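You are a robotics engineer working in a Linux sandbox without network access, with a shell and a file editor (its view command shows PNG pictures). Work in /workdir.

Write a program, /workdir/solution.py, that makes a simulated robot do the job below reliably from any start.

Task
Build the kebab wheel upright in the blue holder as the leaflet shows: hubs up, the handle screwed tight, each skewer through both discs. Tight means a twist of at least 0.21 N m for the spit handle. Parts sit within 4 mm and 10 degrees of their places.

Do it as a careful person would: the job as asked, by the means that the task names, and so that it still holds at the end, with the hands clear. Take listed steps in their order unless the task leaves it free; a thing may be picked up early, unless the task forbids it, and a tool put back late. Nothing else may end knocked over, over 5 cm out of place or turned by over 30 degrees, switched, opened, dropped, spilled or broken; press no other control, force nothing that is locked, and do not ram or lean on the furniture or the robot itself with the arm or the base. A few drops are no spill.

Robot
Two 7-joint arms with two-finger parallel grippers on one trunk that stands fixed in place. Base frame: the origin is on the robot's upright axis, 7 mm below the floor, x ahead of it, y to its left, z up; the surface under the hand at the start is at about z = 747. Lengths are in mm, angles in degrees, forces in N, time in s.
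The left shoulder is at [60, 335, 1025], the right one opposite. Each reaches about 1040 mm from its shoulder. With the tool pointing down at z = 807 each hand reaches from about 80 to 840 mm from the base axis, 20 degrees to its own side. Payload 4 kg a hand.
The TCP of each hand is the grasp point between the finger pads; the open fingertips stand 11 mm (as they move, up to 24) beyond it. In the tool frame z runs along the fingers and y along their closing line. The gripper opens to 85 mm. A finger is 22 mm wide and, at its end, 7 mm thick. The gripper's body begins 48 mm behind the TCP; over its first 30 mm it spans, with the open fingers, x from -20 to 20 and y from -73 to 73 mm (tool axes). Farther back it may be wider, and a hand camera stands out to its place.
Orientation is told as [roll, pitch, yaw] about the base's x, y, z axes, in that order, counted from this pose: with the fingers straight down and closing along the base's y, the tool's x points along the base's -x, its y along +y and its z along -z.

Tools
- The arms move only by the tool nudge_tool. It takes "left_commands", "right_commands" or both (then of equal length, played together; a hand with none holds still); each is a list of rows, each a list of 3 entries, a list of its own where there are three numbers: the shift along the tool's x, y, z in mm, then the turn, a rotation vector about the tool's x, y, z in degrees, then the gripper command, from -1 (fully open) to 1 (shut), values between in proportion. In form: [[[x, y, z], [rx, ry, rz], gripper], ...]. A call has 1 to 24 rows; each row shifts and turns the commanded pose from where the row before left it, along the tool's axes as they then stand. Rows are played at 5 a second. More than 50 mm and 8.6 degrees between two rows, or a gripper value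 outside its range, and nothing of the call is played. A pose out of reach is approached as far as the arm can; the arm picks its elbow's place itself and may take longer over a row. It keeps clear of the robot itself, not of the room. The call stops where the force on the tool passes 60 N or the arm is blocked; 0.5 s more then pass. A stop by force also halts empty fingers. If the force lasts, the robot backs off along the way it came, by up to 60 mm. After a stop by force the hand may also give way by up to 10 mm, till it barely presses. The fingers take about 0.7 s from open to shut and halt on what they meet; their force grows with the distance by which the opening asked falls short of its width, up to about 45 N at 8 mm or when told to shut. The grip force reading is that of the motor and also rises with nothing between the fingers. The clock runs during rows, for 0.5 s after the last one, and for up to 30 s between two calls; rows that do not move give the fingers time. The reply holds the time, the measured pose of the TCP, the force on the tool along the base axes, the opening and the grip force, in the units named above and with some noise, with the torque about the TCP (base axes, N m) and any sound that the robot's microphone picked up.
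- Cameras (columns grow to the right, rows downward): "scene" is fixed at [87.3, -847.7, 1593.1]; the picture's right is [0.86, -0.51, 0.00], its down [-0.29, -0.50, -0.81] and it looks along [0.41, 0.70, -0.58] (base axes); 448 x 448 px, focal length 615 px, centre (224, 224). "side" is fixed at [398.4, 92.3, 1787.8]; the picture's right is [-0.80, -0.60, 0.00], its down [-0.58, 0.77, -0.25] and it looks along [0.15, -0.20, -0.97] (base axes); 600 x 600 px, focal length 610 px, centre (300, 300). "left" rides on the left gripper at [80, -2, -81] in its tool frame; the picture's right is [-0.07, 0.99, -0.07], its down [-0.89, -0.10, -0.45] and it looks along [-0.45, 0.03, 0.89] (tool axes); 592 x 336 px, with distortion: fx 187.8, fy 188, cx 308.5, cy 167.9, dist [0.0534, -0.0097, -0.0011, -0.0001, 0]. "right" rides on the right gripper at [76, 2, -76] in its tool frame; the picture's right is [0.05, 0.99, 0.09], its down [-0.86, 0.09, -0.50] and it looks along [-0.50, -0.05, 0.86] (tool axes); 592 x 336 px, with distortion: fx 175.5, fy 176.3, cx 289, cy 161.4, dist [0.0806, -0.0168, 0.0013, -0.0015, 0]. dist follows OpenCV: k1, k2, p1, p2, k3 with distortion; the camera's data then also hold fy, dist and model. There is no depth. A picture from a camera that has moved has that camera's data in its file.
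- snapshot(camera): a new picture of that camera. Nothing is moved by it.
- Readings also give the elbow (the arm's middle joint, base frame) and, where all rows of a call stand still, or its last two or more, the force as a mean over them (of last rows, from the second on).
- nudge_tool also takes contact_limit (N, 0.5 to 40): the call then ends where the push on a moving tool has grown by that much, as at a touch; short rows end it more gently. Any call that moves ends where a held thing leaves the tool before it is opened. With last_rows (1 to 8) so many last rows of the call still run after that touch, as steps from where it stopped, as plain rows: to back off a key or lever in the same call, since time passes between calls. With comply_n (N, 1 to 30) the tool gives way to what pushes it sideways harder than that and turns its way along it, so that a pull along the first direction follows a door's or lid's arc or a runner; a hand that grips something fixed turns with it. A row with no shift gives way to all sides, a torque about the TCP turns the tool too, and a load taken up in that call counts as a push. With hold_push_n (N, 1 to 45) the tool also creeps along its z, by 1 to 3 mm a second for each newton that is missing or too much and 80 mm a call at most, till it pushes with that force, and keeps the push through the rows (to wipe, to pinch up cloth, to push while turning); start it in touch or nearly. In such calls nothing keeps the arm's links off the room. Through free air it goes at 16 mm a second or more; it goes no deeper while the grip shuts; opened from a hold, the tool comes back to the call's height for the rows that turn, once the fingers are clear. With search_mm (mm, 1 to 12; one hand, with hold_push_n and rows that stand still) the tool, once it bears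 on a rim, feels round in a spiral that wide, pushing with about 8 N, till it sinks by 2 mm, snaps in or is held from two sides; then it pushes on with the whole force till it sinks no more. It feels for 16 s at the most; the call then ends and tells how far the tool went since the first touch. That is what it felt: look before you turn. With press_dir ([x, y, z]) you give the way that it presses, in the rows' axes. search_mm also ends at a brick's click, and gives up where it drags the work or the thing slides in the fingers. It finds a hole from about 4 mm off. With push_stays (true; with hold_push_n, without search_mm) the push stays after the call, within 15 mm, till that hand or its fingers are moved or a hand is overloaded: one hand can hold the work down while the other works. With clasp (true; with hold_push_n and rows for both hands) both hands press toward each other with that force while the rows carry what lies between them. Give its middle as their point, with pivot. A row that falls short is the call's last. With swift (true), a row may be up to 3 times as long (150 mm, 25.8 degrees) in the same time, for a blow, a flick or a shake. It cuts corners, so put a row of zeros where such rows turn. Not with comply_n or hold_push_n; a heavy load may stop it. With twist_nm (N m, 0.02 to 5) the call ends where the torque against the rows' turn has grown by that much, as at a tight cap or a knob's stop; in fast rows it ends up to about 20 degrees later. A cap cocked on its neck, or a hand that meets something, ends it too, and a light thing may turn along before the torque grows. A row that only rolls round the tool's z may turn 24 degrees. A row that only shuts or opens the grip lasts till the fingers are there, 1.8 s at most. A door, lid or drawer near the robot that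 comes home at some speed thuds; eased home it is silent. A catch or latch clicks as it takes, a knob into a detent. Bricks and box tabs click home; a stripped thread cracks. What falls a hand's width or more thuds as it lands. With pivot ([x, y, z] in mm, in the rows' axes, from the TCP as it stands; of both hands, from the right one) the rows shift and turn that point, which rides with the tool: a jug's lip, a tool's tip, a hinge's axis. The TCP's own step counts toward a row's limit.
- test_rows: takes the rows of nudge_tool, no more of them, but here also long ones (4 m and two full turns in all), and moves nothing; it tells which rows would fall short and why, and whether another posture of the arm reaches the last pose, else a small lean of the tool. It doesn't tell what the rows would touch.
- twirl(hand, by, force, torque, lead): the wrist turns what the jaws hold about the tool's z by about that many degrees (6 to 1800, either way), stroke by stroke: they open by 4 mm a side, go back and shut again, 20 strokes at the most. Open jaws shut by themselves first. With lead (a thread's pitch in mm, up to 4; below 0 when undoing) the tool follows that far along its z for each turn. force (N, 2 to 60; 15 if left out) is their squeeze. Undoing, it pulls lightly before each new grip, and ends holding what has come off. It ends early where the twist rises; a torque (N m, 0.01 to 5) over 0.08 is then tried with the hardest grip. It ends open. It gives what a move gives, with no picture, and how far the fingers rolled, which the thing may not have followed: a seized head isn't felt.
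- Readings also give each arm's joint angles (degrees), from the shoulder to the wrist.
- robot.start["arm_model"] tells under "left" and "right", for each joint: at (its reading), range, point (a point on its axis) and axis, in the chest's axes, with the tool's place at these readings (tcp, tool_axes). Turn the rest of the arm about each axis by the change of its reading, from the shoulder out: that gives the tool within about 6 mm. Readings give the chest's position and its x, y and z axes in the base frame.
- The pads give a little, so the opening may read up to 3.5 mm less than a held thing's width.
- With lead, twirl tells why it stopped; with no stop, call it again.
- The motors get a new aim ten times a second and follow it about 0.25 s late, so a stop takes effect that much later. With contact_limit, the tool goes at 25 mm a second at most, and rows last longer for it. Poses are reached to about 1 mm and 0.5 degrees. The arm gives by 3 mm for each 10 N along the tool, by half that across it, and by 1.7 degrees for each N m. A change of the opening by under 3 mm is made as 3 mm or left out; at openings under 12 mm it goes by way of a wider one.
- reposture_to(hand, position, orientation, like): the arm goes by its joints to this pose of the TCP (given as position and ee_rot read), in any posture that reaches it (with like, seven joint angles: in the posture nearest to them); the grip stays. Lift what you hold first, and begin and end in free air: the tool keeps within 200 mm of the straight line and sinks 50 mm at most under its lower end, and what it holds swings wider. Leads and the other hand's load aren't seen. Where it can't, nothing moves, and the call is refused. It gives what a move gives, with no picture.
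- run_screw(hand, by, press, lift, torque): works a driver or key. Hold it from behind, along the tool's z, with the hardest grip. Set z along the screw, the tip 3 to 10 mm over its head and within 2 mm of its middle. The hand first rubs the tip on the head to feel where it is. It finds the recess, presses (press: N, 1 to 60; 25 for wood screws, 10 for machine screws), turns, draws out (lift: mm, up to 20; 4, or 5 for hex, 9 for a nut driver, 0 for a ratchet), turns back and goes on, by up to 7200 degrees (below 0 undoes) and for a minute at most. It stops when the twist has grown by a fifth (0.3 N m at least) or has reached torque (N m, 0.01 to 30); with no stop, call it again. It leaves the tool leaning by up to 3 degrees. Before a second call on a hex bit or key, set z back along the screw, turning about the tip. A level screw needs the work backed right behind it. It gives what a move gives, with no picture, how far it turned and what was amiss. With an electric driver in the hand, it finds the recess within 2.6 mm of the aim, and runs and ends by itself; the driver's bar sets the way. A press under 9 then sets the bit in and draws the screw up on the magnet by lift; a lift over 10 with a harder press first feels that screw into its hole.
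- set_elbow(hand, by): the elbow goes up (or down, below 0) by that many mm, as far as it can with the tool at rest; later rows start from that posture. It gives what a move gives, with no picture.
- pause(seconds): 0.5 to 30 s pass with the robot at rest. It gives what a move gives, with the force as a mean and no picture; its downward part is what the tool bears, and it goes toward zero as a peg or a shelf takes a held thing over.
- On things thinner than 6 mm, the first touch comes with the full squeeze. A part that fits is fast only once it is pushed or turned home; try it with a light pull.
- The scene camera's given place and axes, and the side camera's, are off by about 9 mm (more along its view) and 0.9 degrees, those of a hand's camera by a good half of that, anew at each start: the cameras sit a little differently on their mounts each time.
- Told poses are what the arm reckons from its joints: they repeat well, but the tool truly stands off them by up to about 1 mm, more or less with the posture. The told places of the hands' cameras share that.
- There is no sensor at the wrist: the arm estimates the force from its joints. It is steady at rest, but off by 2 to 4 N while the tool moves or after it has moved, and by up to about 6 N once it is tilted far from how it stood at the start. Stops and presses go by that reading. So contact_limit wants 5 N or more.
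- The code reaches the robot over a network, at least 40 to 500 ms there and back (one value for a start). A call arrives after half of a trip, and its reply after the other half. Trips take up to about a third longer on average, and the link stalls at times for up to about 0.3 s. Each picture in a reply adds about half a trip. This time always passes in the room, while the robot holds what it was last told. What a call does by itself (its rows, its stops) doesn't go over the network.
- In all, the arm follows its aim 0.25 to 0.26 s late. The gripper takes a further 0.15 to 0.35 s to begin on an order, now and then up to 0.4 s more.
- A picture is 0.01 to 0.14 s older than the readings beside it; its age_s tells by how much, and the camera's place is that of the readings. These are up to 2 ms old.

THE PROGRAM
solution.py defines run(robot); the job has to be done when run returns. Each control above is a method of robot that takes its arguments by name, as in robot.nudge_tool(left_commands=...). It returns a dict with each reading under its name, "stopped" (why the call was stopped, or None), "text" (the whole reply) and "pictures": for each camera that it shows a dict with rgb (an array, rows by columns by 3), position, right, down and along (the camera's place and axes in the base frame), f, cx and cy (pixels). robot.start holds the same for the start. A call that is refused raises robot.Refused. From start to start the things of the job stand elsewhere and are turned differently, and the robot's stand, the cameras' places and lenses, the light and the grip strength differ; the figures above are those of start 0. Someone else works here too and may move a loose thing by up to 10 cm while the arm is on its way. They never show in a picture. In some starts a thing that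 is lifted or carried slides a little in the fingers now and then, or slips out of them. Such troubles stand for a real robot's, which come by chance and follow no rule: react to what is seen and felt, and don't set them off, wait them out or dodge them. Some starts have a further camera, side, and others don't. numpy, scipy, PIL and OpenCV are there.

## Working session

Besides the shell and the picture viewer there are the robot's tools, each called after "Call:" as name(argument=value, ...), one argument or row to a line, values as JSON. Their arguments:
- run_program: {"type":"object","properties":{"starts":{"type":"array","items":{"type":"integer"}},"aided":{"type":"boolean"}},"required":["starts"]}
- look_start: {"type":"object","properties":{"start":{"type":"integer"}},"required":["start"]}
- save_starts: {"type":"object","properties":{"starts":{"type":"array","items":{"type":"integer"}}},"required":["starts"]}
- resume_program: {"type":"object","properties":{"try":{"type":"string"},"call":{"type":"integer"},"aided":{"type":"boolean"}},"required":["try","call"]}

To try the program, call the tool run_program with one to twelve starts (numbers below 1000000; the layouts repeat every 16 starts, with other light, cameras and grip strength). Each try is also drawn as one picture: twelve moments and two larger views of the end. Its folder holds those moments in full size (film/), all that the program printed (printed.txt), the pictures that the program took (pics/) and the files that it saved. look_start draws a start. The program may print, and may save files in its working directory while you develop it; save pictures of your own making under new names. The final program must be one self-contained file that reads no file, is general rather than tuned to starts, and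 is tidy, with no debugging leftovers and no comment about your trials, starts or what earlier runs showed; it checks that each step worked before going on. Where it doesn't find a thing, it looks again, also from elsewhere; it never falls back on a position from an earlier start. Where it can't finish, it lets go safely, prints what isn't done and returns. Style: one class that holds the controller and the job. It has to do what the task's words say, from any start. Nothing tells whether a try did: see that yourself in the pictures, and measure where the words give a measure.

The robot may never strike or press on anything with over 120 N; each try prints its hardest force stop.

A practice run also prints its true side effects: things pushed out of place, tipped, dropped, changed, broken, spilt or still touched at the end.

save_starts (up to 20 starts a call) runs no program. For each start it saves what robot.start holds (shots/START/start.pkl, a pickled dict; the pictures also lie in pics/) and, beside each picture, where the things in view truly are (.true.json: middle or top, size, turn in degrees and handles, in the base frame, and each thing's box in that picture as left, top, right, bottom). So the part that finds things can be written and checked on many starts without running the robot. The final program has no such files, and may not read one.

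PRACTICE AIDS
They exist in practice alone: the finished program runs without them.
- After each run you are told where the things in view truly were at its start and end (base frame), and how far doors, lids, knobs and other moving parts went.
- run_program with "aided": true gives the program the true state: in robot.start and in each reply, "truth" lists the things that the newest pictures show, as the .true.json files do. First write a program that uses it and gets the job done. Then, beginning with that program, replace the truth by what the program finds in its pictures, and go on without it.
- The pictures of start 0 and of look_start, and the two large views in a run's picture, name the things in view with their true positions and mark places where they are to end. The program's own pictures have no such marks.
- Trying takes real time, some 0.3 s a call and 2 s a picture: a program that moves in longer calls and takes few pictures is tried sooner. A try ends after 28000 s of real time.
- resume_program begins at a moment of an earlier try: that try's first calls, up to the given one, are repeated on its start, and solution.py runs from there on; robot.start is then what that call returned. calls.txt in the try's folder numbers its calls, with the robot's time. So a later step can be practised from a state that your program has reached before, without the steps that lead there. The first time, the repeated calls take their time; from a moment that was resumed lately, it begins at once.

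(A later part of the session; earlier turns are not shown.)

View /workdir/view/side0.png

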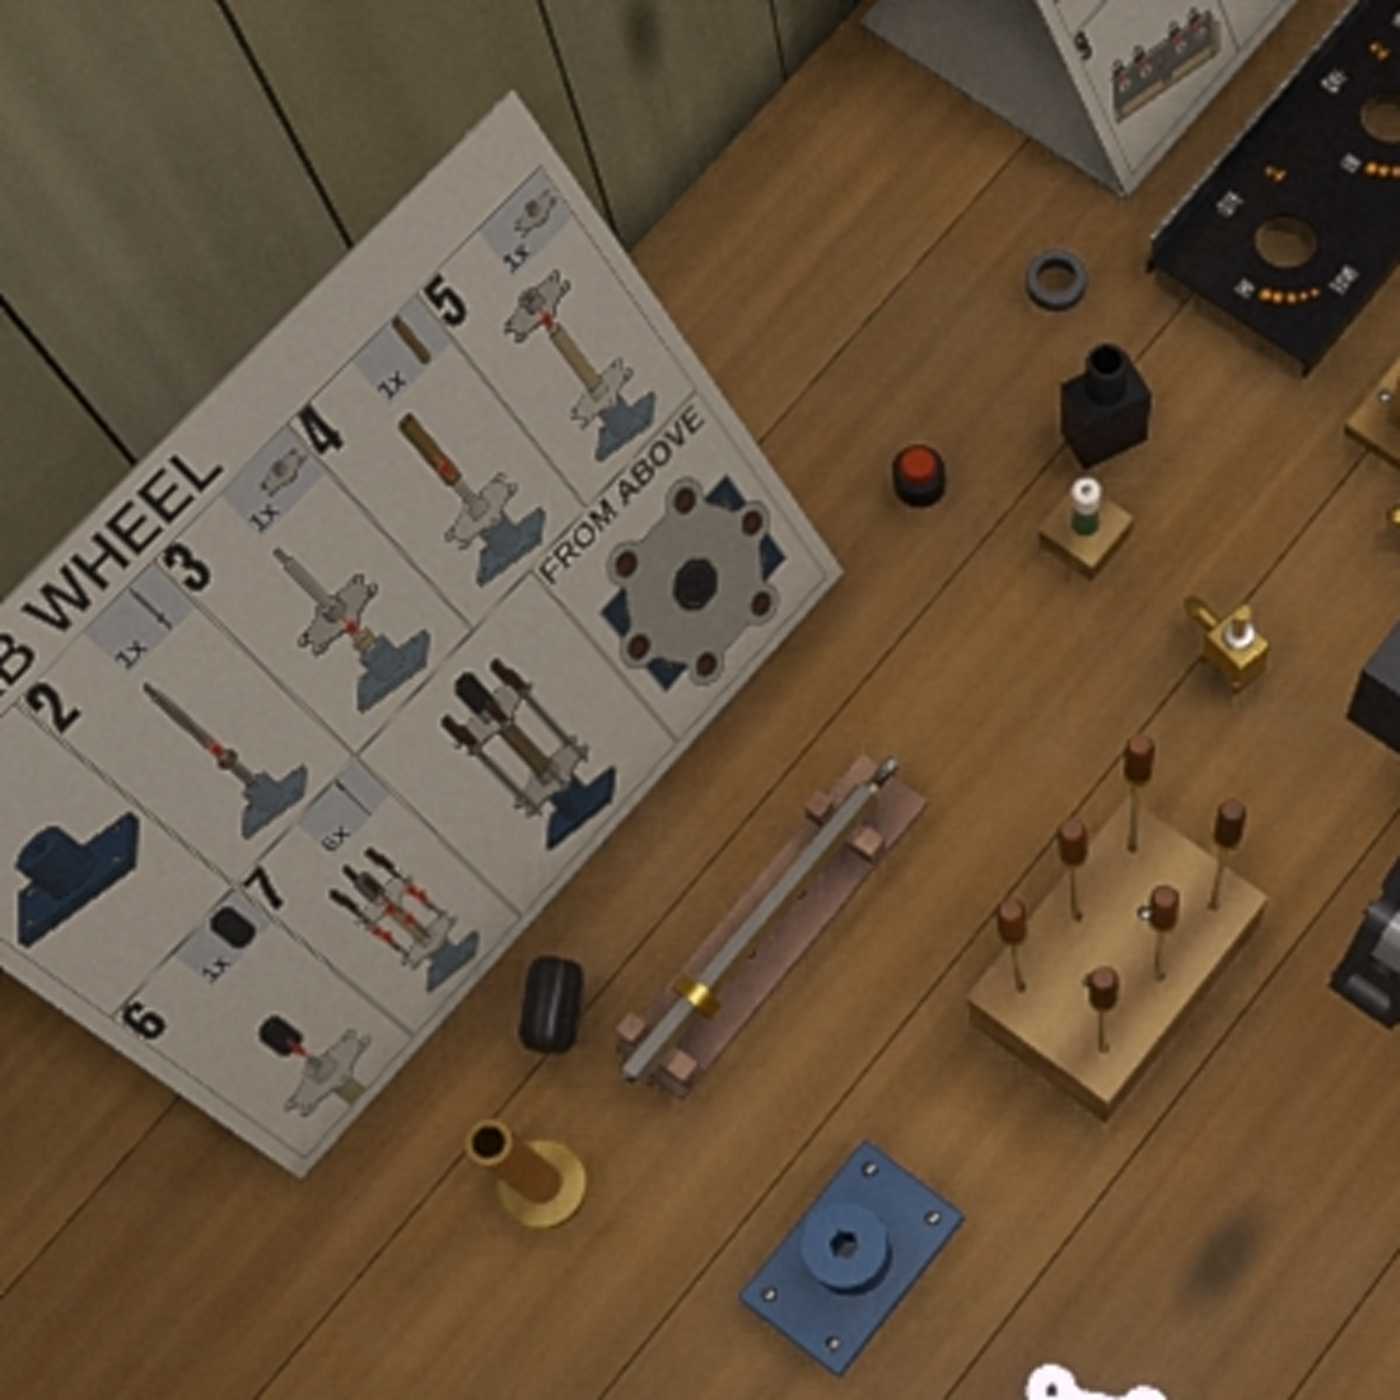

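View /workdir/view/m_side0.png

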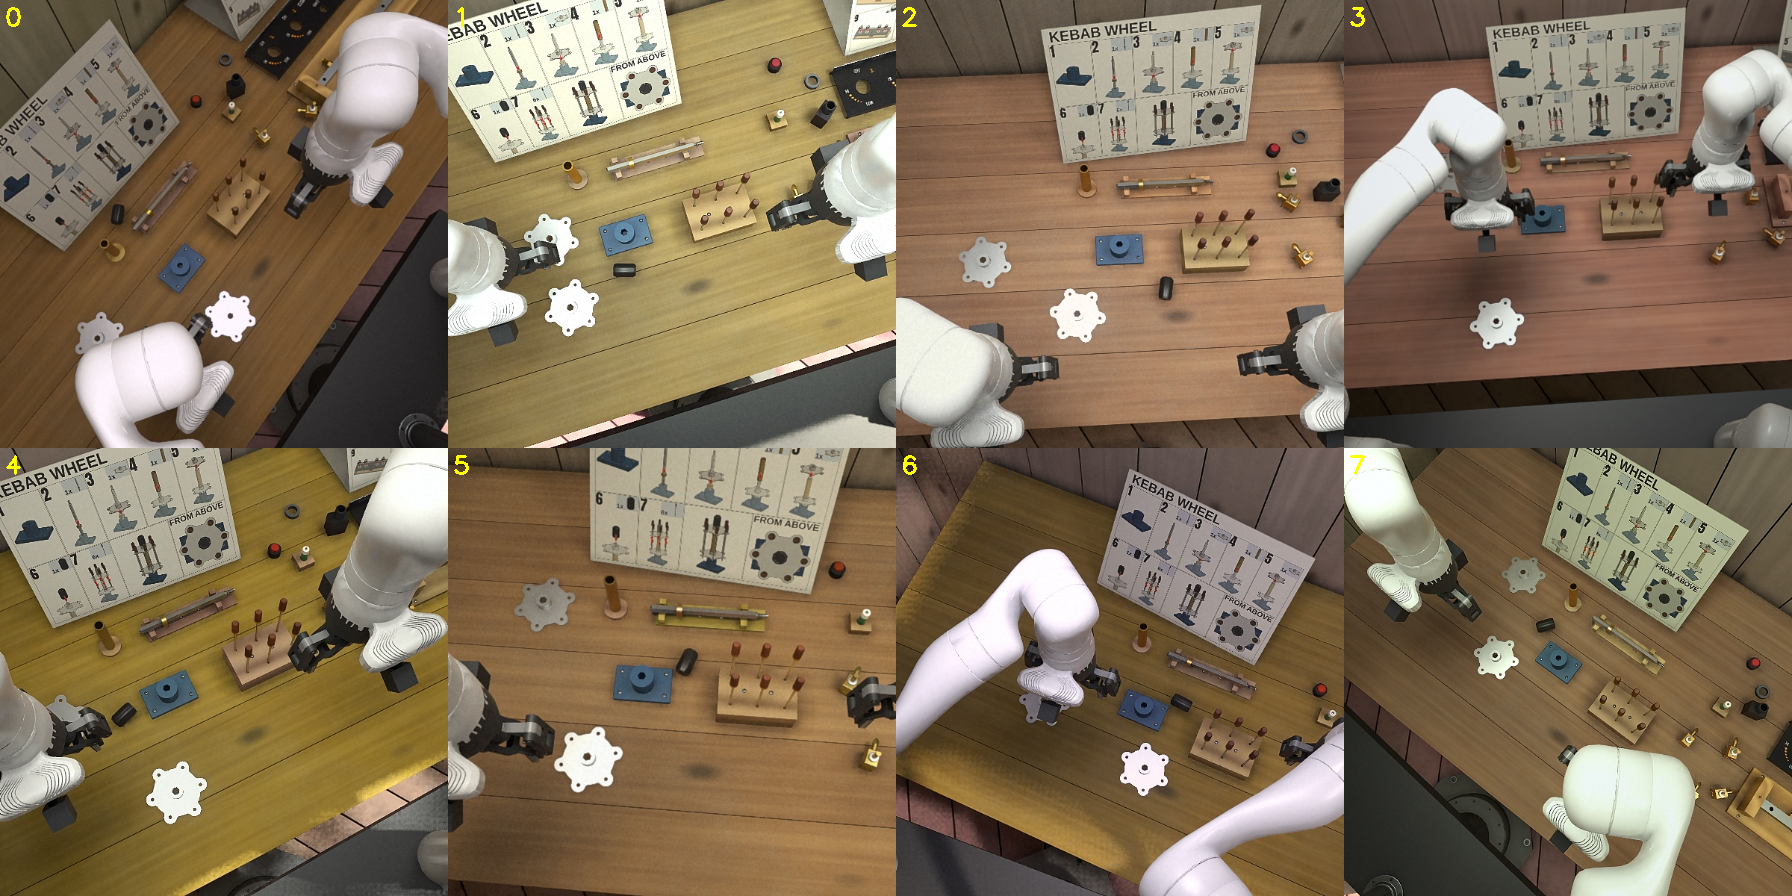

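View /workdir/view/m_scene1.png

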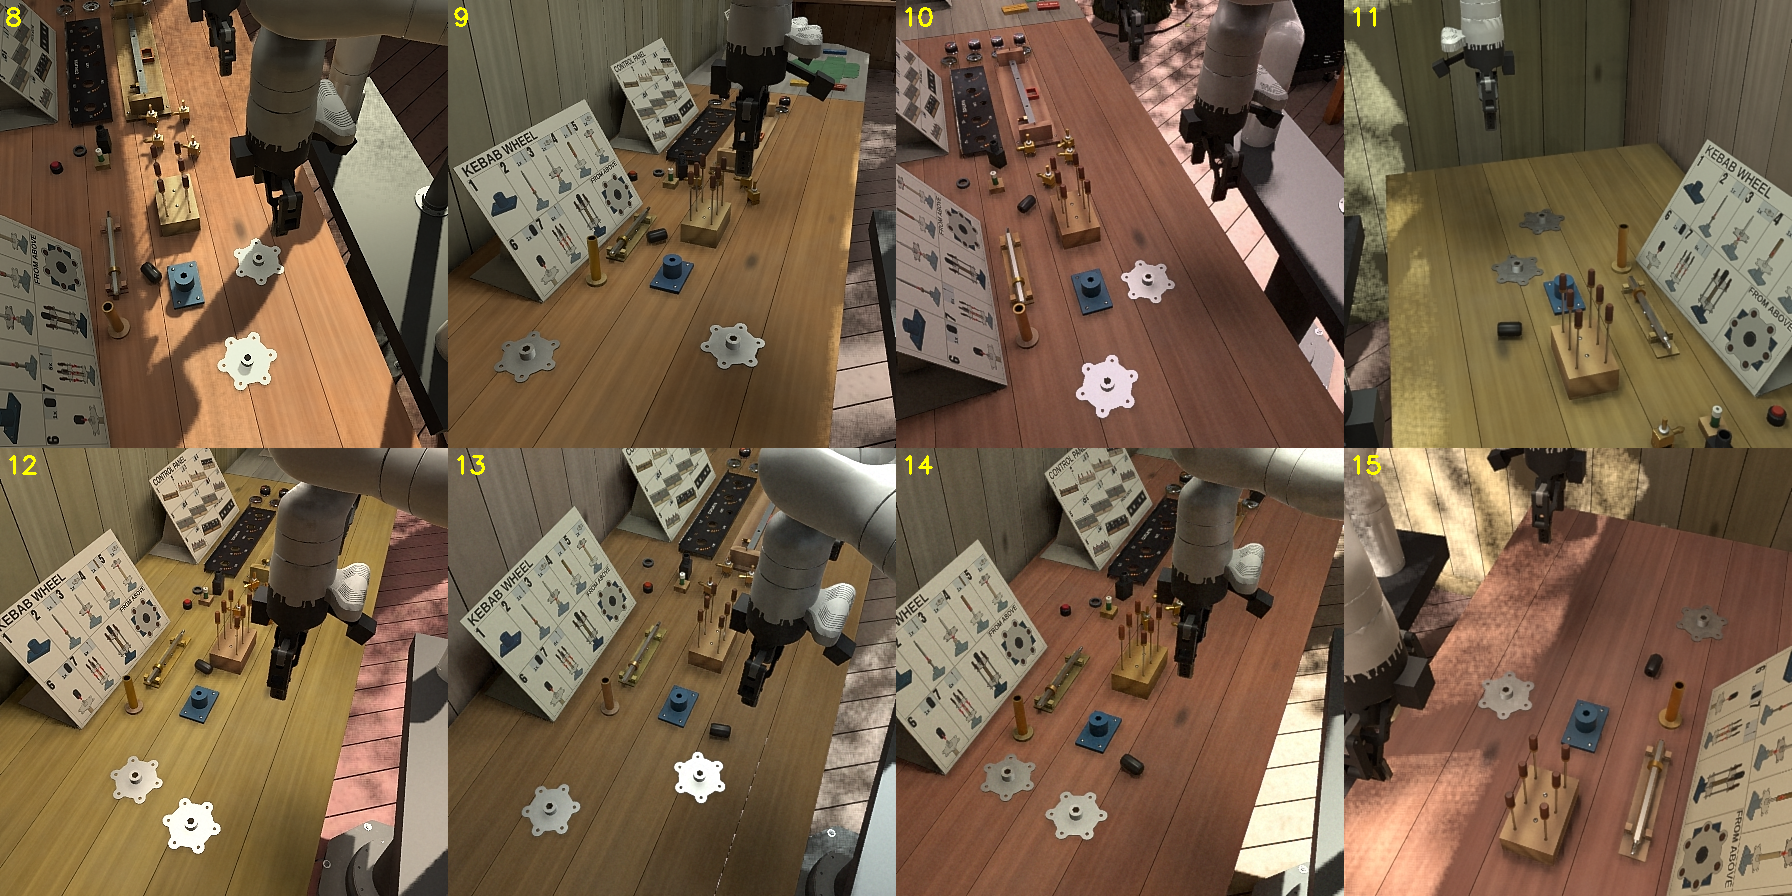

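Call:
look_start(
  start=5,
)

```text
t: 0.0
left_position: [421.5, 183.6, 1093.6]
left_ee_rot: [0.0, -0.1, 0.0]
left_ft_force: [0.0, 0.0, 0.0]
left_wrist_torque: [0.0, 0.0, 0.0]
left_gripper_width: 85.1
left_grip_force: 0.2
left_joint angles: [-7.9, 14.0, -38.7, 84.8, 8.8, 84.1, 149.1]
left_elbow: [156.0, 350.1, 1433.9]
right_position: [475.1, -264.8, 1076.3]
right_ee_rot: [0.0, -0.1, -0.1]
right_ft_force: [0.0, 0.0, 0.0]
right_wrist_torque: [0.0, 0.0, 0.0]
right_gripper_width: 85.1
right_grip_force: 0.1
right_joint angles: [-34.6, 30.4, -72.7, 81.8, 28.9, 88.5, 143.5]
right_elbow: [224.9, -456.1, 1391.0]
chest position: [0.1, -0.1, 1024.9]
chest axes: [[1.0, -0.0004, 0.0], [0.0004, 1.0, 0.0], [0.0, 0.0, 1.0]]
pictures: runs/002_start5/pics/000_scene.png, runs/002_start5/pics/000_right.png, runs/002_start5/pics/000_left.png, runs/002_start5/pics/000_side.png
```

```bash
cd /workdir; cat > dev/summ2.py <<'E'
import pickle, json, glob, numpy as np, sys, os
for i in sorted(int(x) for x in os.listdir('shots')):
    s=pickle.load(open(f'shots/{i}/start.pkl','rb'))
    th={}
    for f in glob.glob(f'shots/{i}/pics/*.true.json'):
        for t in json.load(open(f))['things']:
            th[(t['name'],tuple(t['centre']))]=t
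    rod=[t for t in th.values() if t['name']=='spit rod'][0]
    sl=[t for t in th.values() if t['name']=='spacer sleeve'][0]
    a=np.radians(sl['yaw']+90); R=np.array([[np.cos(a),np.sin(a)],[-np.sin(a),np.cos(a)]])
    o=np.array(sl['centre'][:2])
    f=lambda t:(R@(np.array(t['centre'][:2])-o)).round().astype(int).tolist()
    sk=np.mean([f(t) for t in th.values() if t['name']=='kebab skewer'],0).round()
    print(i,'side' in s['pictures'],'sl',o,sl['yaw']+90,'z',sl['foot_top_z'][0]-8,'rod',f(rod),rod['yaw'],'sk',sk,'discs',[t['centre'][:2] for t in th.values() if t['name']=='skewer disc'],'h',[(t['centre'][:2],f(t),t['yaw'],t['tilt']) for t in th.values() if t['name']=='spit handle'], 'f',s['pictures']['left']['f'],s['pictures']['right']['f'])
E
python3 dev/summ2.py | sed 's/\.0//g'
```

```text
0 True sl [714.  87.] -1 z 747 rod [-4, -171] -1 sk [-157. -261.] discs [[414, 43], [618, 257]] h [([766, 14], [53, -72], -58, 90)] f 187.8 175.5
1 True sl [680. 171.] 0 z 741 rod [-4, -171] 0 sk [-158. -261.] discs [[424, 251], [571, 256]] h [([465, 126], [-215, -45], 73, 90)] f 162.9 194.2
2 True sl [830.  36.] -4 z 743 rod [-4, -171] -4 sk [-156. -261.] discs [[554, 80], [687, 265]] h [([586, -105], [-234, -158], 166, 90)] f 200.8 190.5
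3 True sl [711.  93.] 0 z 736 rod [-5, -171] 0 sk [-159. -260.] discs [[337, 136], [698, 233]] h [([647, -280], [-64, -373], 75, 90)] f 187.1 199.7
4 True sl [704.  36.] -1 z 743 rod [-6, -171] -1 sk [-160. -259.] discs [[382, 42], [604, 189]] h [([557, 69], [-148, 30], -71, 90)] f 208.5 150.6
5 True sl [777. 111.] -3 z 738 rod [-4, -171] -3 sk [-158. -260.] discs [[494, 138], [783, 244]] h [([670, -23], [-100, -139], 157, 90)] f 171.3 229.2
6 True sl [709. -32.] -4 z 746 rod [-5, -171] -4 sk [-159. -259.] discs [[436, -131], [503, 129]] h [([602, -161], [-98, -136], -99, 90)] f 185.6 205.6
7 True sl [732. 132.] 4 z 743 rod [-5, -171] 4 sk [-159. -259.] discs [[501, 184], [711, 283]] h [([641, 144], [-90, 18], -32, 90)] f 218.3 155
8 True sl [703. 148.] 0 z 747 rod [-6, -171] 0 sk [-161. -259.] discs [[393, 64], [471, 268]] h [([623, 46], [-80, -102], -59, 90)] f 156.7 209.8
9 True sl [749.  -5.] -6 z 746 rod [-4, -171] -6 sk [-158. -261.] discs [[446, 104], [786, 216]] h [([668, -177], [-63, -180], -141, 90)] f 196.3 212
10 True sl [776. 172.] 4 z 748 rod [-4, -171] 4 sk [-158. -261.] discs [[647, 296], [514, 96]] h [([741, -185], [-60, -354], 46, 90)] f 194.4 194
11 True sl [744. 146.] 5 z 737 rod [-5, -170] 5 sk [-159. -259.] discs [[521, 178], [599, 362]] h [([488, -21], [-270, -144], 172, 90)] f 161.7 174.2
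12 True sl [795.  54.] -2 z 742 rod [-4, -171] -2 sk [-157. -261.] discs [[553, 276], [700, 224]] h [([681, -118], [-108, -176], -20, 90)] f 213.8 169.4
13 True sl [761. 100.] 5 z 747 rod [-6, -170] 5 sk [-161. -259.] discs [[504, 160], [736, 361]] h [([508, 44], [-257, -34], 16, 90)] f 199.3 172.8
14 True sl [770.  95.] -6 z 742 rod [-5, -170] -6 sk [-159. -259.] discs [[595, 251], [752, 207]] h [([526, 117], [-245, -4], -25, 90)] f 180.3 174.9
15 True sl [770.  31.] -6 z 744 rod [-5, -170] -6 sk [-158. -260.] discs [[455, 19], [812, 294]] h [([724, 144], [-58, 108], -102, 90)] f 210.8 174.4
16 True sl [714.  87.] -1 z 743 rod [-4, -171] -1 sk [-157. -261.] discs [[414, 43], [618, 257]] h [([766, 15], [53, -71], -58, 90)] f 188.9 178.3
17 True sl [680. 171.] 0 z 742 rod [-4, -171] 0 sk [-158. -261.] discs [[424, 251], [571, 256]] h [([465, 126], [-215, -45], 73, 90)] f 159.8 193.2
18 True sl [830.  36.] -4 z 732 rod [-4, -171] -4 sk [-156. -261.] discs [[554, 80], [687, 265]] h [([586, -105], [-234, -158], 166, 90)] f 172.4 188.8
19 True sl [711.  93.] 0 z 731 rod [-5, -171] 0 sk [-159. -260.] discs [[337, 136], [698, 233]] h [([647, -280], [-64, -373], 75, 90)] f 192.1 180.4
```

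View /workdir/runs/002_start5/pics/000_side.png

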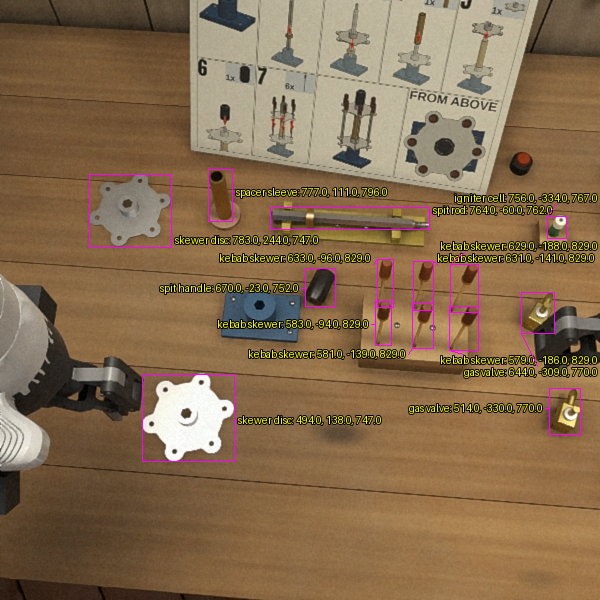

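```bash
cd /workdir; cat > dev/mont2.py <<'E'
import pickle, numpy as np, cv2
from PIL import Image
ims=[]
for i in range(12):
    s=pickle.load(open(f'shots/{i+4}/start.pkl','rb'))
    im=s['pictures']['left']['rgb'].copy()
    cv2.putText(im,str(i+4),(5,25),0,0.8,(255,255,0),2)
    ims.append(im)
Image.fromarray(np.vstack([np.hstack(ims[k:k+3]) for k in range(0,12,3)])).save(f'view/m_left.png')
E
python3 dev/mont2.py
```

```text
(no output)
```

View /workdir/view/m_left.png

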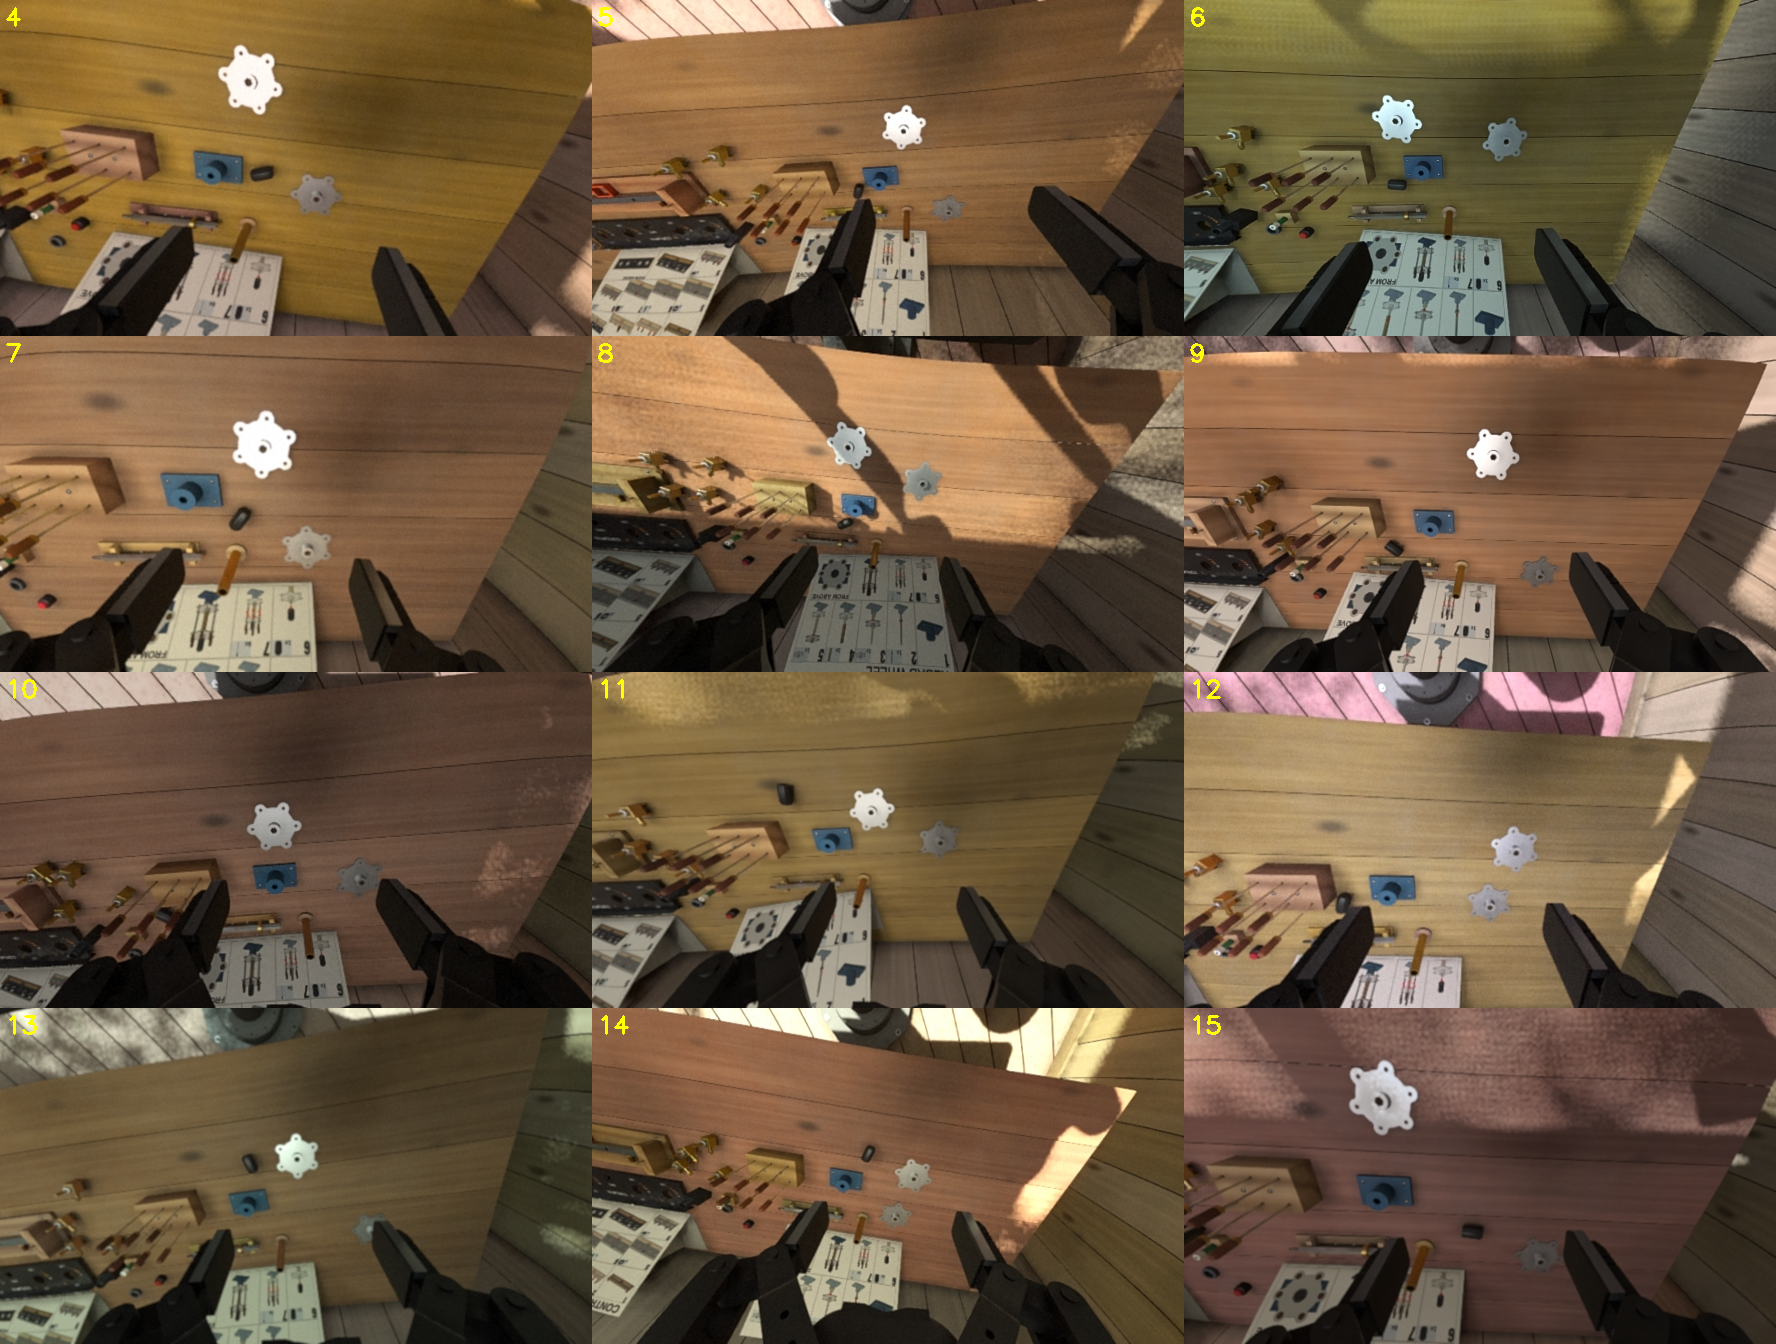

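```bash
cd /workdir; cat > dev/base0.py <<'E'
import pickle, time
import numpy as np, cv2
from scipy.spatial.transform import Rotation as Rot
R0=np.diag([-1.,1,-1])
def ori(roll=0,pitch=0,yaw=0): return Rot.from_euler('xyz',[roll,pitch,yaw],degrees=True).as_matrix()@R0
class B:
    def __init__(s,robot):
        s.r=robot; s.last=robot.start; s.grip={'left':-1,'right':-1}; s.log=[]
        s.cmd={h:s.pose(h) for h in s.grip}
    def pose(s,h): return np.array(s.last[h+'_position'],float), ori(*s.last[h+'_ee_rot'])
    def rows(s,h,p,R,step=45,turn=8):
        p0,Ra=s.cmd[h]; rv=Rot.from_matrix(Ra.T@R).as_rotvec(degrees=True)
        n=int(max(1,np.ceil(np.linalg.norm(p-p0)/step),np.ceil(np.linalg.norm(rv)/turn)))
        out=[]
        for i in range(n):
            Ri=Ra@Rot.from_rotvec(rv*i/n,degrees=True).as_matrix()
            out.append([(Ri.T@(p-p0)/n).tolist(),(rv/n).tolist(),s.grip[h]])
        return out
    def move(s,h,p,R,**kw):
        p=np.array(p,float); rows=s.rows(h,p,R)
        for i in range(0,len(rows),24):
            t=time.time()
            s.last=s.r.nudge_tool(**{h+'_commands':rows[i:i+24]},**kw)
            if s.last['stopped']: print('STOP',s.last['stopped']); break
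        q,Q=s.pose(h)
        print('move',h,p.round(1),'err',(q-p).round(2),Rot.from_matrix(Q@R.T).as_rotvec(degrees=True).round(2),'t',s.last['t'],list(s.last.get('pictures',{})),s.last[h+'_joint angles'],s.last[h+'_ft_force'],round(time.time()-t,1))
        s.cmd[h]=(p,R) if not s.last['stopped'] else (q,Q)
    def snap(s,c,tag=''):
        r=s.r.snapshot(camera=c); 
        if not s.log: print(r['text'], list(r))
        d=dict(r); d['tag']=tag; d['cam']=c; d['prev']={k:v for k,v in s.last.items() if k!='pictures'}; s.log.append(d); return r
    def save(s): pickle.dump(s.log,open('log.pkl','wb'))
E
cat dev/base0.py > solution.py; cat >> solution.py <<'E'
def run(robot):
    b=B(robot); T={}
    for t in robot.start['truth'] if isinstance(robot.start['truth'],list) else robot.start['truth']['things']: T.setdefault(t['name'],[]).append(t)
    print([m for m in dir(robot) if not m.startswith('_')])
    sl=T['spacer sleeve'][0]; z=sl['foot_top_z'][0]-8
    pic=robot.start['pictures']['left']; p,R=b.pose('left')
    c=R.T@(pic['position']-p); a=R.T@pic['along']
    def view(target,d,R,tag):
        b.move('left',np.array(target)-R@(c+a*d),R); b.snap('left',tag)
    H=np.array([563,28,z+30.])
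    view(H,330,ori(0,10,0),'over')
    print(b.last['text'])
    view(H,150,ori(0,0,0),'holder')
    view(H,135,ori(0,27,0),'holder')
    view(H,150,ori(0,0,60),'holder')
    view(H,150,ori(0,0,180),'holder')
    view(H,150,ori(0,0,270),'holder')
    view(H,170,ori(0,-35,270),'holder')
    view(H,300,ori(0,0,140),'holder')
    d=np.array(T['skewer disc'][0]['centre'])
    view(d,300,ori(0,0,0),'disc')
    view(d,140,ori(0,27,0),'disc')
    view(d,150,ori(0,0,0),'disc')
    view(d,190,ori(0,-30,0),'disc')
    view(H,350,ori(0,0,0),'over')
    r=np.array(T['spit rod'][0]['centre'])
    b.move('left',r+[0,0,250],ori(0,0,90))
    view(r+[0,70,0],160,ori(0,27,90),'rod')
    view(r+[0,-70,0],140,ori(0,27,90),'rod')
    view(r+[0,-90,0],150,ori(0,-15,90),'rod')
    b.move('left',r+[0,0,250],ori(0,0,90))
    view(np.array(sl['centre'])+[0,0,50],145,ori(0,0,0),'sleeve')
    h=np.array(T['spit handle'][0]['centre'])
    view(h,270,ori(0,0,0),'handle')
    view([850,0,900],250,ori(0,-30,0),'leaflet')
    view([850,-150,900],250,ori(0,-25,0),'leaflet')
    view([552,-170,923],160,ori(0,0,0),'skewers')
    view([552,-170,923],190,ori(0,-40,0),'skewers')
    b.save()
E
python3 - <<'E'
import pickle,numpy as np
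s=pickle.load(open('/workdir/shots/0/start.pkl','rb'));p=s['pictures']['side']
d=p['along']+p['right']*(241-300)/p['f']+p['down']*(355-300)/p['f'];print(p['position']+d*(777-p['position'][2])/d[2])
d=p['along']+p['right']*(87-300)/p['f']+p['down']*(336-300)/p['f'];print(p['position']+d*(747-p['position'][2])/d[2])
d=p['along']+p['right']*(240-300)/p['f']+p['down']*(163-300)/p['f'];print(p['position']+d*(747-p['position'][2])/d[2])
E
```

```text
[574.36652694  22.53587664 777.        ]
[813.54529923 154.9901048  747.        ]
[ 805.32531442 -261.98386542  747.        ]
```

```bash
cd /workdir; sed -i 's/H=np.array(\[563,28,z+30.\])/H=np.array([572,24,z+30.])/' solution.py
```

```text
(no output)
```

Call:
run_program(
  starts=[0],
  aided=true,
)

```text
start 0: the program ran to its end; ended at 62 s after 46 calls; force stops 1, the hardest at 99 N; side effects: none; picture: runs/003_start0/film.png
truly, at the start (base frame, mm): spit rod middle [707.0, -84.0, 772.0], turned -1.0 degrees; skewer disc middle [414.0, 43.0, 757.0], turned 84.0 degrees; skewer disc middle [618.0, 257.0, 757.0], turned -114.0 degrees; spacer sleeve middle [714.0, 87.0, 805.0], turned -91.0 degrees; kebab skewer middle [527.0, -125.0, 838.0], turned -91.0 degrees; kebab skewer middle [577.0, -126.0, 838.0], turned -91.0 degrees; kebab skewer middle [528.0, -170.0, 838.0], turned -91.0 degrees; kebab skewer middle [578.0, -171.0, 838.0], turned -91.0 degrees; kebab skewer middle [527.0, -218.0, 838.0], turned -91.0 degrees; kebab skewer middle [577.0, -218.0, 838.0], turned -91.0 degrees; spit handle middle [766.0, 14.0, 761.0], turned -58.0 degrees; gas valve middle [483.0, -364.0, 779.0], turned -38.0 degrees; gas valve middle [615.0, -348.0, 779.0], turned -100.0 degrees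; gas valve middle [471.0, -430.0, 779.0], turned -58.0 degrees
truly, at the end (base frame, mm): spit rod middle [705.0, -80.0, 772.0], turned -1.0 degrees; skewer disc middle [414.0, 43.0, 757.0], turned 84.0 degrees; skewer disc middle [618.0, 257.0, 757.0], turned -114.0 degrees; spacer sleeve middle [714.0, 87.0, 805.0], turned -67.0 degrees; kebab skewer middle [527.0, -125.0, 838.0], turned -91.0 degrees; kebab skewer middle [575.0, -129.0, 838.0], turned -108.0 degrees; kebab skewer middle [528.0, -170.0, 838.0], turned -91.0 degrees; kebab skewer middle [576.0, -170.0, 838.0], turned -109.0 degrees; kebab skewer middle [527.0, -218.0, 838.0], turned -91.0 degrees; kebab skewer middle [574.0, -219.0, 838.0], turned -85.0 degrees; spit handle middle [766.0, 14.0, 761.0], turned -58.0 degrees; gas valve middle [615.0, -348.0, 779.0], turned -100.0 degrees; igniter cell middle [710.0, -358.0, 776.0], turned -91.0 degrees; gas valve middle [483.0, -364.0, 779.0], turned -38.0 degrees; igniter button middle [801.0, -331.0, 760.0], turned -58.0 degrees; igniter module middle [738.0, -414.0, 784.0], turned -115.0 degrees
.7, 0.8, -1.2] 1.0
move left [425.6  40.3 809.7] err [-3.16 -0.21 -8.2 ] [-0.1 -4.3  0.1] t 30.6 [] [30.8, 38.4, -14.1, 104.9, 20.0, 35.9, 122.1] [1.9, 1.4, -1.4] 1.0
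move left [364.2  39.  830.3] err [ -5.08   0.27 -13.16] [-0.24 -4.2   0.14] t 34.8 [] [35.1, 43.0, -44.2, 129.9, 93.2, 59.4, 28.6] [0.2, 0.6, -0.9] 2.2
move left [ 493.2   14.9 1008. ] err [-18.16   0.38  -4.6 ] [-0.1 -4.1 -0. ] t 37.4 [] [3.6, 49.7, -78.7, 75.3, 52.4, 90.0, 104.9] [0.2, 0.9, -1.0] 1.4
move left [ 707.  -84. 1022.] err [-79.7  27.6   1.7] [  0.72  -4.19 -25.14] t 40.3 [] [34.5, 65.3, -54.0, 2.9, 55.5, 109.5, 79.0] [1.9, 0.7, -1.2] 1.6
move left [710.   20.2 823.7] err [-20.61  16.35   5.8 ] [  0.82  -4.38 -24.91] t 42.6 [] [-1.1, 79.1, -73.5, 38.1, 45.9, 80.8, 83.0] [0.1, -1.4, -2.3] 1.4
move left [ 709.4 -119.8  803.7] err [-78.27  29.89   2.19] [  1.13  -4.37 -24.86] t 44.4 [] [8.4, 79.5, -71.4, 44.4, 47.4, 71.6, 70.2] [2.0, -0.5, -1.3] 0.9
STOP stopped in row 6 (left hand): the force on the tool passed its limit at 99 N (the readings are from after the stop); the commanded pose is now the measured one
move left [ 709.7 -176.5  825.9] err [-76.29  43.67  23.01] [-10.03  -5.19 -26.38] t 46.6 [] [34.9, 74.5, -52.6, 22.5, 59.0, 87.8, 62.8] [3.4, 2.9, -1.6] 1.8
move left [ 707.  -84. 1022.] err [ -61.2  -38.4 -139.6] [  4.31  -7.39 -20.28] t 48.1 [] [40.6, 77.6, -51.1, 1.3, 58.4, 97.5, 70.0] [0.7, 2.2, -0.5] 1.2
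move left [727.8  84.5 903.2] err [  12.48  -56.97 -105.64] [  2.8   -8.17 -20.29] t 51.2 [] [15.9, 78.2, -59.5, 28.4, 64.1, 81.1, 159.5] [0.7, -4.8, 14.8] 2.1
move left [723.3   7.5 920.7] err [ -16.52  -45.97 -126.98] [  4.41  -7.65 -20.43] t 53.3 [] [24.6, 79.4, -57.0, 23.3, 63.5, 83.8, 155.9] [1.2, 0.7, -0.8] 1.5
move left [ 749.9   -5.9 1006. ] err [ -35.04  -58.21 -126.23] [  4.23  -7.26 -20.2 ] t 55.1 [] [14.0, 61.2, -51.9, 70.0, 84.6, 52.3, 117.0] [1.9, -0.9, 0.0] 1.0
STOP stopped in row 4 (left hand): the arm was blocked (hand on something outside); the commanded pose is now the measured one
move left [ 759.6 -155.9 1014.3] err [ -69.27   -2.71 -142.34] [  4.73  -7.11 -25.03] t 57.5 [] [25.9, 68.0, -55.1, 51.0, 78.2, 62.0, 130.9] [3.9, 0.6, -0.1] 1.6
move left [ 559.  -173.   984.6] err [ 37.86   0.31 -35.61] [  0.58 -10.05  -5.79] t 59.9 [] [44.6, 71.4, -56.7, 5.1, 63.1, 99.0, 138.4] [0.8, 0.7, -1.7] 1.9
move left [ 490.2 -174.   986.5] err [103.39   2.37 -39.3 ] [ 2.66 28.11 -5.3 ] t 62.1 [] [39.8, 68.8, -62.0, 19.0, 67.2, 95.0, 130.4] [0.8, -0.6, -0.3] 1.2
```

```bash
cd /workdir; ls runs/003_start0 runs/003_start0/pics | head -80; head -c 5000 runs/003_start0/printed.txt; cut -c1-250 runs/003_start0/calls.txt | head -30
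```

```text
runs/003_start0:
calls.txt
film
film.png
log.pkl
pics
printed.txt
solution.py

runs/003_start0/pics:
000_left.json
000_left.png
000_right.json
000_right.png
000_scene.json
000_scene.png
000_side.json
000_side.png
002_left.json
002_left.png
004_left.json
004_left.png
007_left.json
007_left.png
009_left.json
009_left.png
012_left.json
012_left.png
014_left.json
014_left.png
017_left.json
017_left.png
019_left.json
019_left.png
022_left.json
022_left.png
024_left.json
024_left.png
026_left.json
026_left.png
029_left.json
029_left.png
031_left.json
031_left.png
035_left.json
035_left.png
037_left.json
037_left.png
040_left.json
040_left.png
043_left.json
043_left.png
046_left.json
046_left.png
048_left.json
048_left.png
050_left.json
050_left.png
053_left.json
053_left.png
055_left.json
055_left.png
['Refused', 'start']
move left [540.3  15.6 999.1] err [-0.18 -0.05 -0.75] [ 0.2   0.   -0.03] t 1.7 [] [20.5, 49.5, -29.7, 44.4, 15.7, 97.8, 138.8] [1.4, 1.3, -0.5] 1.0
taken ['stopped', 'text', 'taken', 'truth', 'pictures']
t: 1.7
left_position: [540.1, 15.5, 998.3]
left_ee_rot: [0.2, 10.0, 0.0]
left_ft_force: [1.4, 1.3, -0.5]
left_wrist_torque: [-0.29, 0.21, -0.04]
left_gripper_width: 85.2
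left_grip_force: 0.3
left_joint angles: [20.5, 49.5, -29.7, 44.4, 15.7, 97.8, 138.8]
left_elbow: [360.3, 225.1, 1299.9]
right_position: [422.2, -181.1, 1115.1]
right_ee_rot: [0.0, 0.0, 0.0]
right_ft_force: [-1.1, -0.3, 0.5]
right_wrist_torque: [0.08, -0.02, -0.01]
right_gripper_width: 85.2
right_grip_force: 0.1
right_joint angles: [-4.3, 13.4, -34.7, 81.0, 7.6, 87.9, 150.1]
right_elbow: [152.8, -343.9, 1434.9]
left joints allow a turn about the tool's z of: [40.0, -340.0]
chest position: [0.0, -0.1, 1024.7]
chest axes: [[1.0, 0.0, 0.0001], [0.0, 1.0, 0.0], [-0.0001, 0.0, 1.0]]
move left [583.6  21.3 829.7] err [-0.06 -0.71 -0.2 ] [-0.1  0.1  0. ] t 3.5 [] [18.5, 54.7, -26.3, 65.5, 23.3, 64.8, 135.2] [-0.3, 1.1, -0.7] 1.0
move left [606.2  21.8 803.7] err [-3.6  -0.49  4.09] [-0.08 -4.3   0.24] t 5.8 [] [23.4, 82.1, -27.9, 7.8, 16.6, 110.9, 150.7] [0.6, 1.7, -1.5] 1.2
move left [580.1  32.7 829.7] err [-5.21  0.03  1.8 ] [-0.25 -4.24  0.04] t 8.7 [] [24.1, 48.4, -13.1, 74.9, 14.6, 54.7, 79.2] [1.6, 1.0, -0.2] 1.6
move left [560.4  26.7 829.7] err [-5.74  0.01  0.  ] [ 0.1 -4.  -0.1] t 13.0 [] [42.2, 46.7, 17.7, 78.9, -13.3, 53.1, -22.4] [-0.3, 0.7, -1.2] 2.2
move left [569.3  12.4 829.7] err [-5.21 -0.04  0.9 ] [ 0.1 -4.1 -0. ] t 16.3 [] [53.5, 52.3, 40.1, 75.6, -33.5, 60.3, -100.1] [0.4, -0.7, -1.3] 1.8
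move left [568.7  62.4 836.2] err [-6.97 -1.49  1.18] [-0.01 -4.18 -0.08] t 18.2 [] [20.6, 43.9, 15.8, 96.9, -64.3, 51.1, -51.0] [1.8, -0.8, -1.3] 1.1
move left [619.9  -6.4 963.4] err [-15.99  -0.79   4.47] [ 0.08 -4.25 -0.12] t 22.6 [] [37.7, 47.2, 12.7, 49.5, -7.2, 80.4, 11.8] [0.1, 1.4, -1.6] 2.7
move left [357.8  35.5 943.4] err [-1.386e+01 -1.000e-02 -1.383e+01] [ 0.  -4.3  0.1] t 27.2 [] [31.1, 21.1, -22.9, 106.0, 14.6, 52.7, 118.8] [-0.1, 0.5, 0.4] 2.5
move left [448.2  40.6 788.7] err [-2.01  0.07 -7.11] [-0.01 -4.1  -0.2 ] t 28.9 [] [17.8, 57.4, -23.5, 74.7, 7.4, 70.1, 142.1] [0.7, 0.8, -1.2] 1.0
move left [425.6  40.3 809.7] err [-3.16 -0.21 -8.2 ] [-0.1 -4.3  0.1] t 30.6 [] [30.8, 38.4, -14.1, 104.9, 20.0, 35.9, 122.1] [1.9, 1.4, -1.4] 1.0
move left [364.2  39.  830.3] err [ -5.08   0.27 -13.16] [-0.24 -4.2   0.14] t 34.8 [] [35.1, 43.0, -44.2, 129.9, 93.2, 59.4, 28.6] [0.2, 0.6, -0.9] 2.2
move left [ 493.2   14.9 1008. ] err [-18.16   0.38  -4.6 ] [-0.1 -4.1 -0. ] t 37.4 [] [3.6, 49.7, -78.7, 75.3, 52.4, 90.0, 104.9] [0.2, 0.9, -1.0] 1.4
move left [ 707.  -84. 1022.] err [-79.7  27.6   1.7] [  0.72  -4.19 -25.14] t 40.3 [] [34.5, 65.3, -54.0, 2.9, 55.5, 109.5, 79.0] [1.9, 0.7, -1.2] 1.6
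move left [710.   20.2 823.7] err [-20.61  16.35   5.8 ] [  0.82  -4.38 -24.91] t 42.6 [] [-1.1, 79.1, -73.5, 38.1, 45.9, 80.8, 83.0] [0.1, -1.4, -2.3] 1.4
move left [ 709.4 -119.8  803.7] err [-78.27  29.89   2.19] [  1.13  -4.37 -24.86] t 44.4 [] [8.4, 79.5, -71.4, 44.4, 47.4, 71.6, 70.2] [2.0, -0.5, -1.3] 0.9
STOP stopped in row 6 (left hand): the force on the tool passed its limit at 99 N (the readings are from after the stop); the commanded pose is now the measured one
move left [ 709.7 -176.5  825.9] err [-76.29  43.67  23.01] [-10.03  -5.19 -26.38] t 46.6 [] [34.9, 74.5, -52.6, 22.5, 59.0, 87.8, 62.8] [3.4, 2.9, -1.6] 1.8
move left [ 707.  -84. 1022.] err [ -61.2  -38.4 -139.6] [  4.31  -7.39 -20.28] t 48.1 [] [40.6, 77.6, -51.1, 1.3, 58.4, 97.5, 70.0] [0.7, 2.2, -0.5] 1.2
move left [727.8  84.5 903.2] err [  12.48  -56.97 -105.64] [  2.8   -8.17 -20.29] t 51.2 [] [15.9, 78.2, -59.5, 28.4, 64.1, 81.1, 159.5] [0.7, -4.8, 14.8] 2.1
move left [723.3   7.5 920.7] err [ -16.52  -45.97 -126.98] [  4.41  -7.65 -20.43] t 53.3 [] [24.6, 79.4, -57.0, 23.3, 63.5, 83.8, 155.9] [1.2, 0.7, -0.8] 1.5
move left [ 749.9   -5.9 1006. ] err [ -35.04  -58.21 -126.23] [  4.23  -7.26 -20.2 ] t 55.1 [] [14.0, 61.2, -51.9, 70.0, 84.6, 52.3, 117.0] [1.9, -0.9, 0.0] 1.0
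STOP stopped in row 4 (left hand): the arm was blocked (hand on something outside); the commanded pose is now the measured one
move left [ 759.6 -155.9 1014.3] err [ -69.27   -2.71 -142.34] [  4.73  -7.11 -25.03] t 57.5 [] [25.9, 68.0, -55.1, 51.0, 78.2, 62.0, 130.9] [3.9, 0.6, -0.1] 1.6
move left [ 559.  -173.   984.6] err [ 37.86   0.31 -35.61] [  0.58 -10.05  -5.79] t 59.9 [] [44.6, 71.4, -56.7, 5.1, 63.1, 99.0, 138.4] [0.8, 0.7, -1.7] 1.9
move left [ 490.2 -174.   986.5] err [103.39   2.37 -39.3 ] [ 2.66 28.11 -5.3 ] t 62.1 [] [39.8, 68.8, -62.0, 19.0, 67.2, 95.0, 130.4] [0.8, -0.6, -0.3] 1.2
1 1.7 s nudge_tool
2 1.8 s snapshot
3 3.5 s nudge_tool
4 3.6 s snapshot
5 5.8 s nudge_tool
6 5.9 s snapshot
7 8.7 s nudge_tool
8 8.9 s snapshot
9 13.0 s nudge_tool
10 13.1 s snapshot
11 16.3 s nudge_tool
12 16.4 s snapshot
13 18.2 s nudge_tool
14 18.4 s snapshot
15 22.6 s nudge_tool
16 22.8 s snapshot
17 27.2 s nudge_tool
18 27.3 s snapshot
19 28.9 s nudge_tool
20 29.1 s snapshot
21 30.6 s nudge_tool
22 30.8 s snapshot
23 34.8 s nudge_tool
24 35.0 s snapshot
25 37.4 s nudge_tool
26 37.6 s snapshot
27 40.3 s nudge_tool
28 42.6 s nudge_tool
29 42.8 s snapshot
30 44.4 s nudge_tool
```

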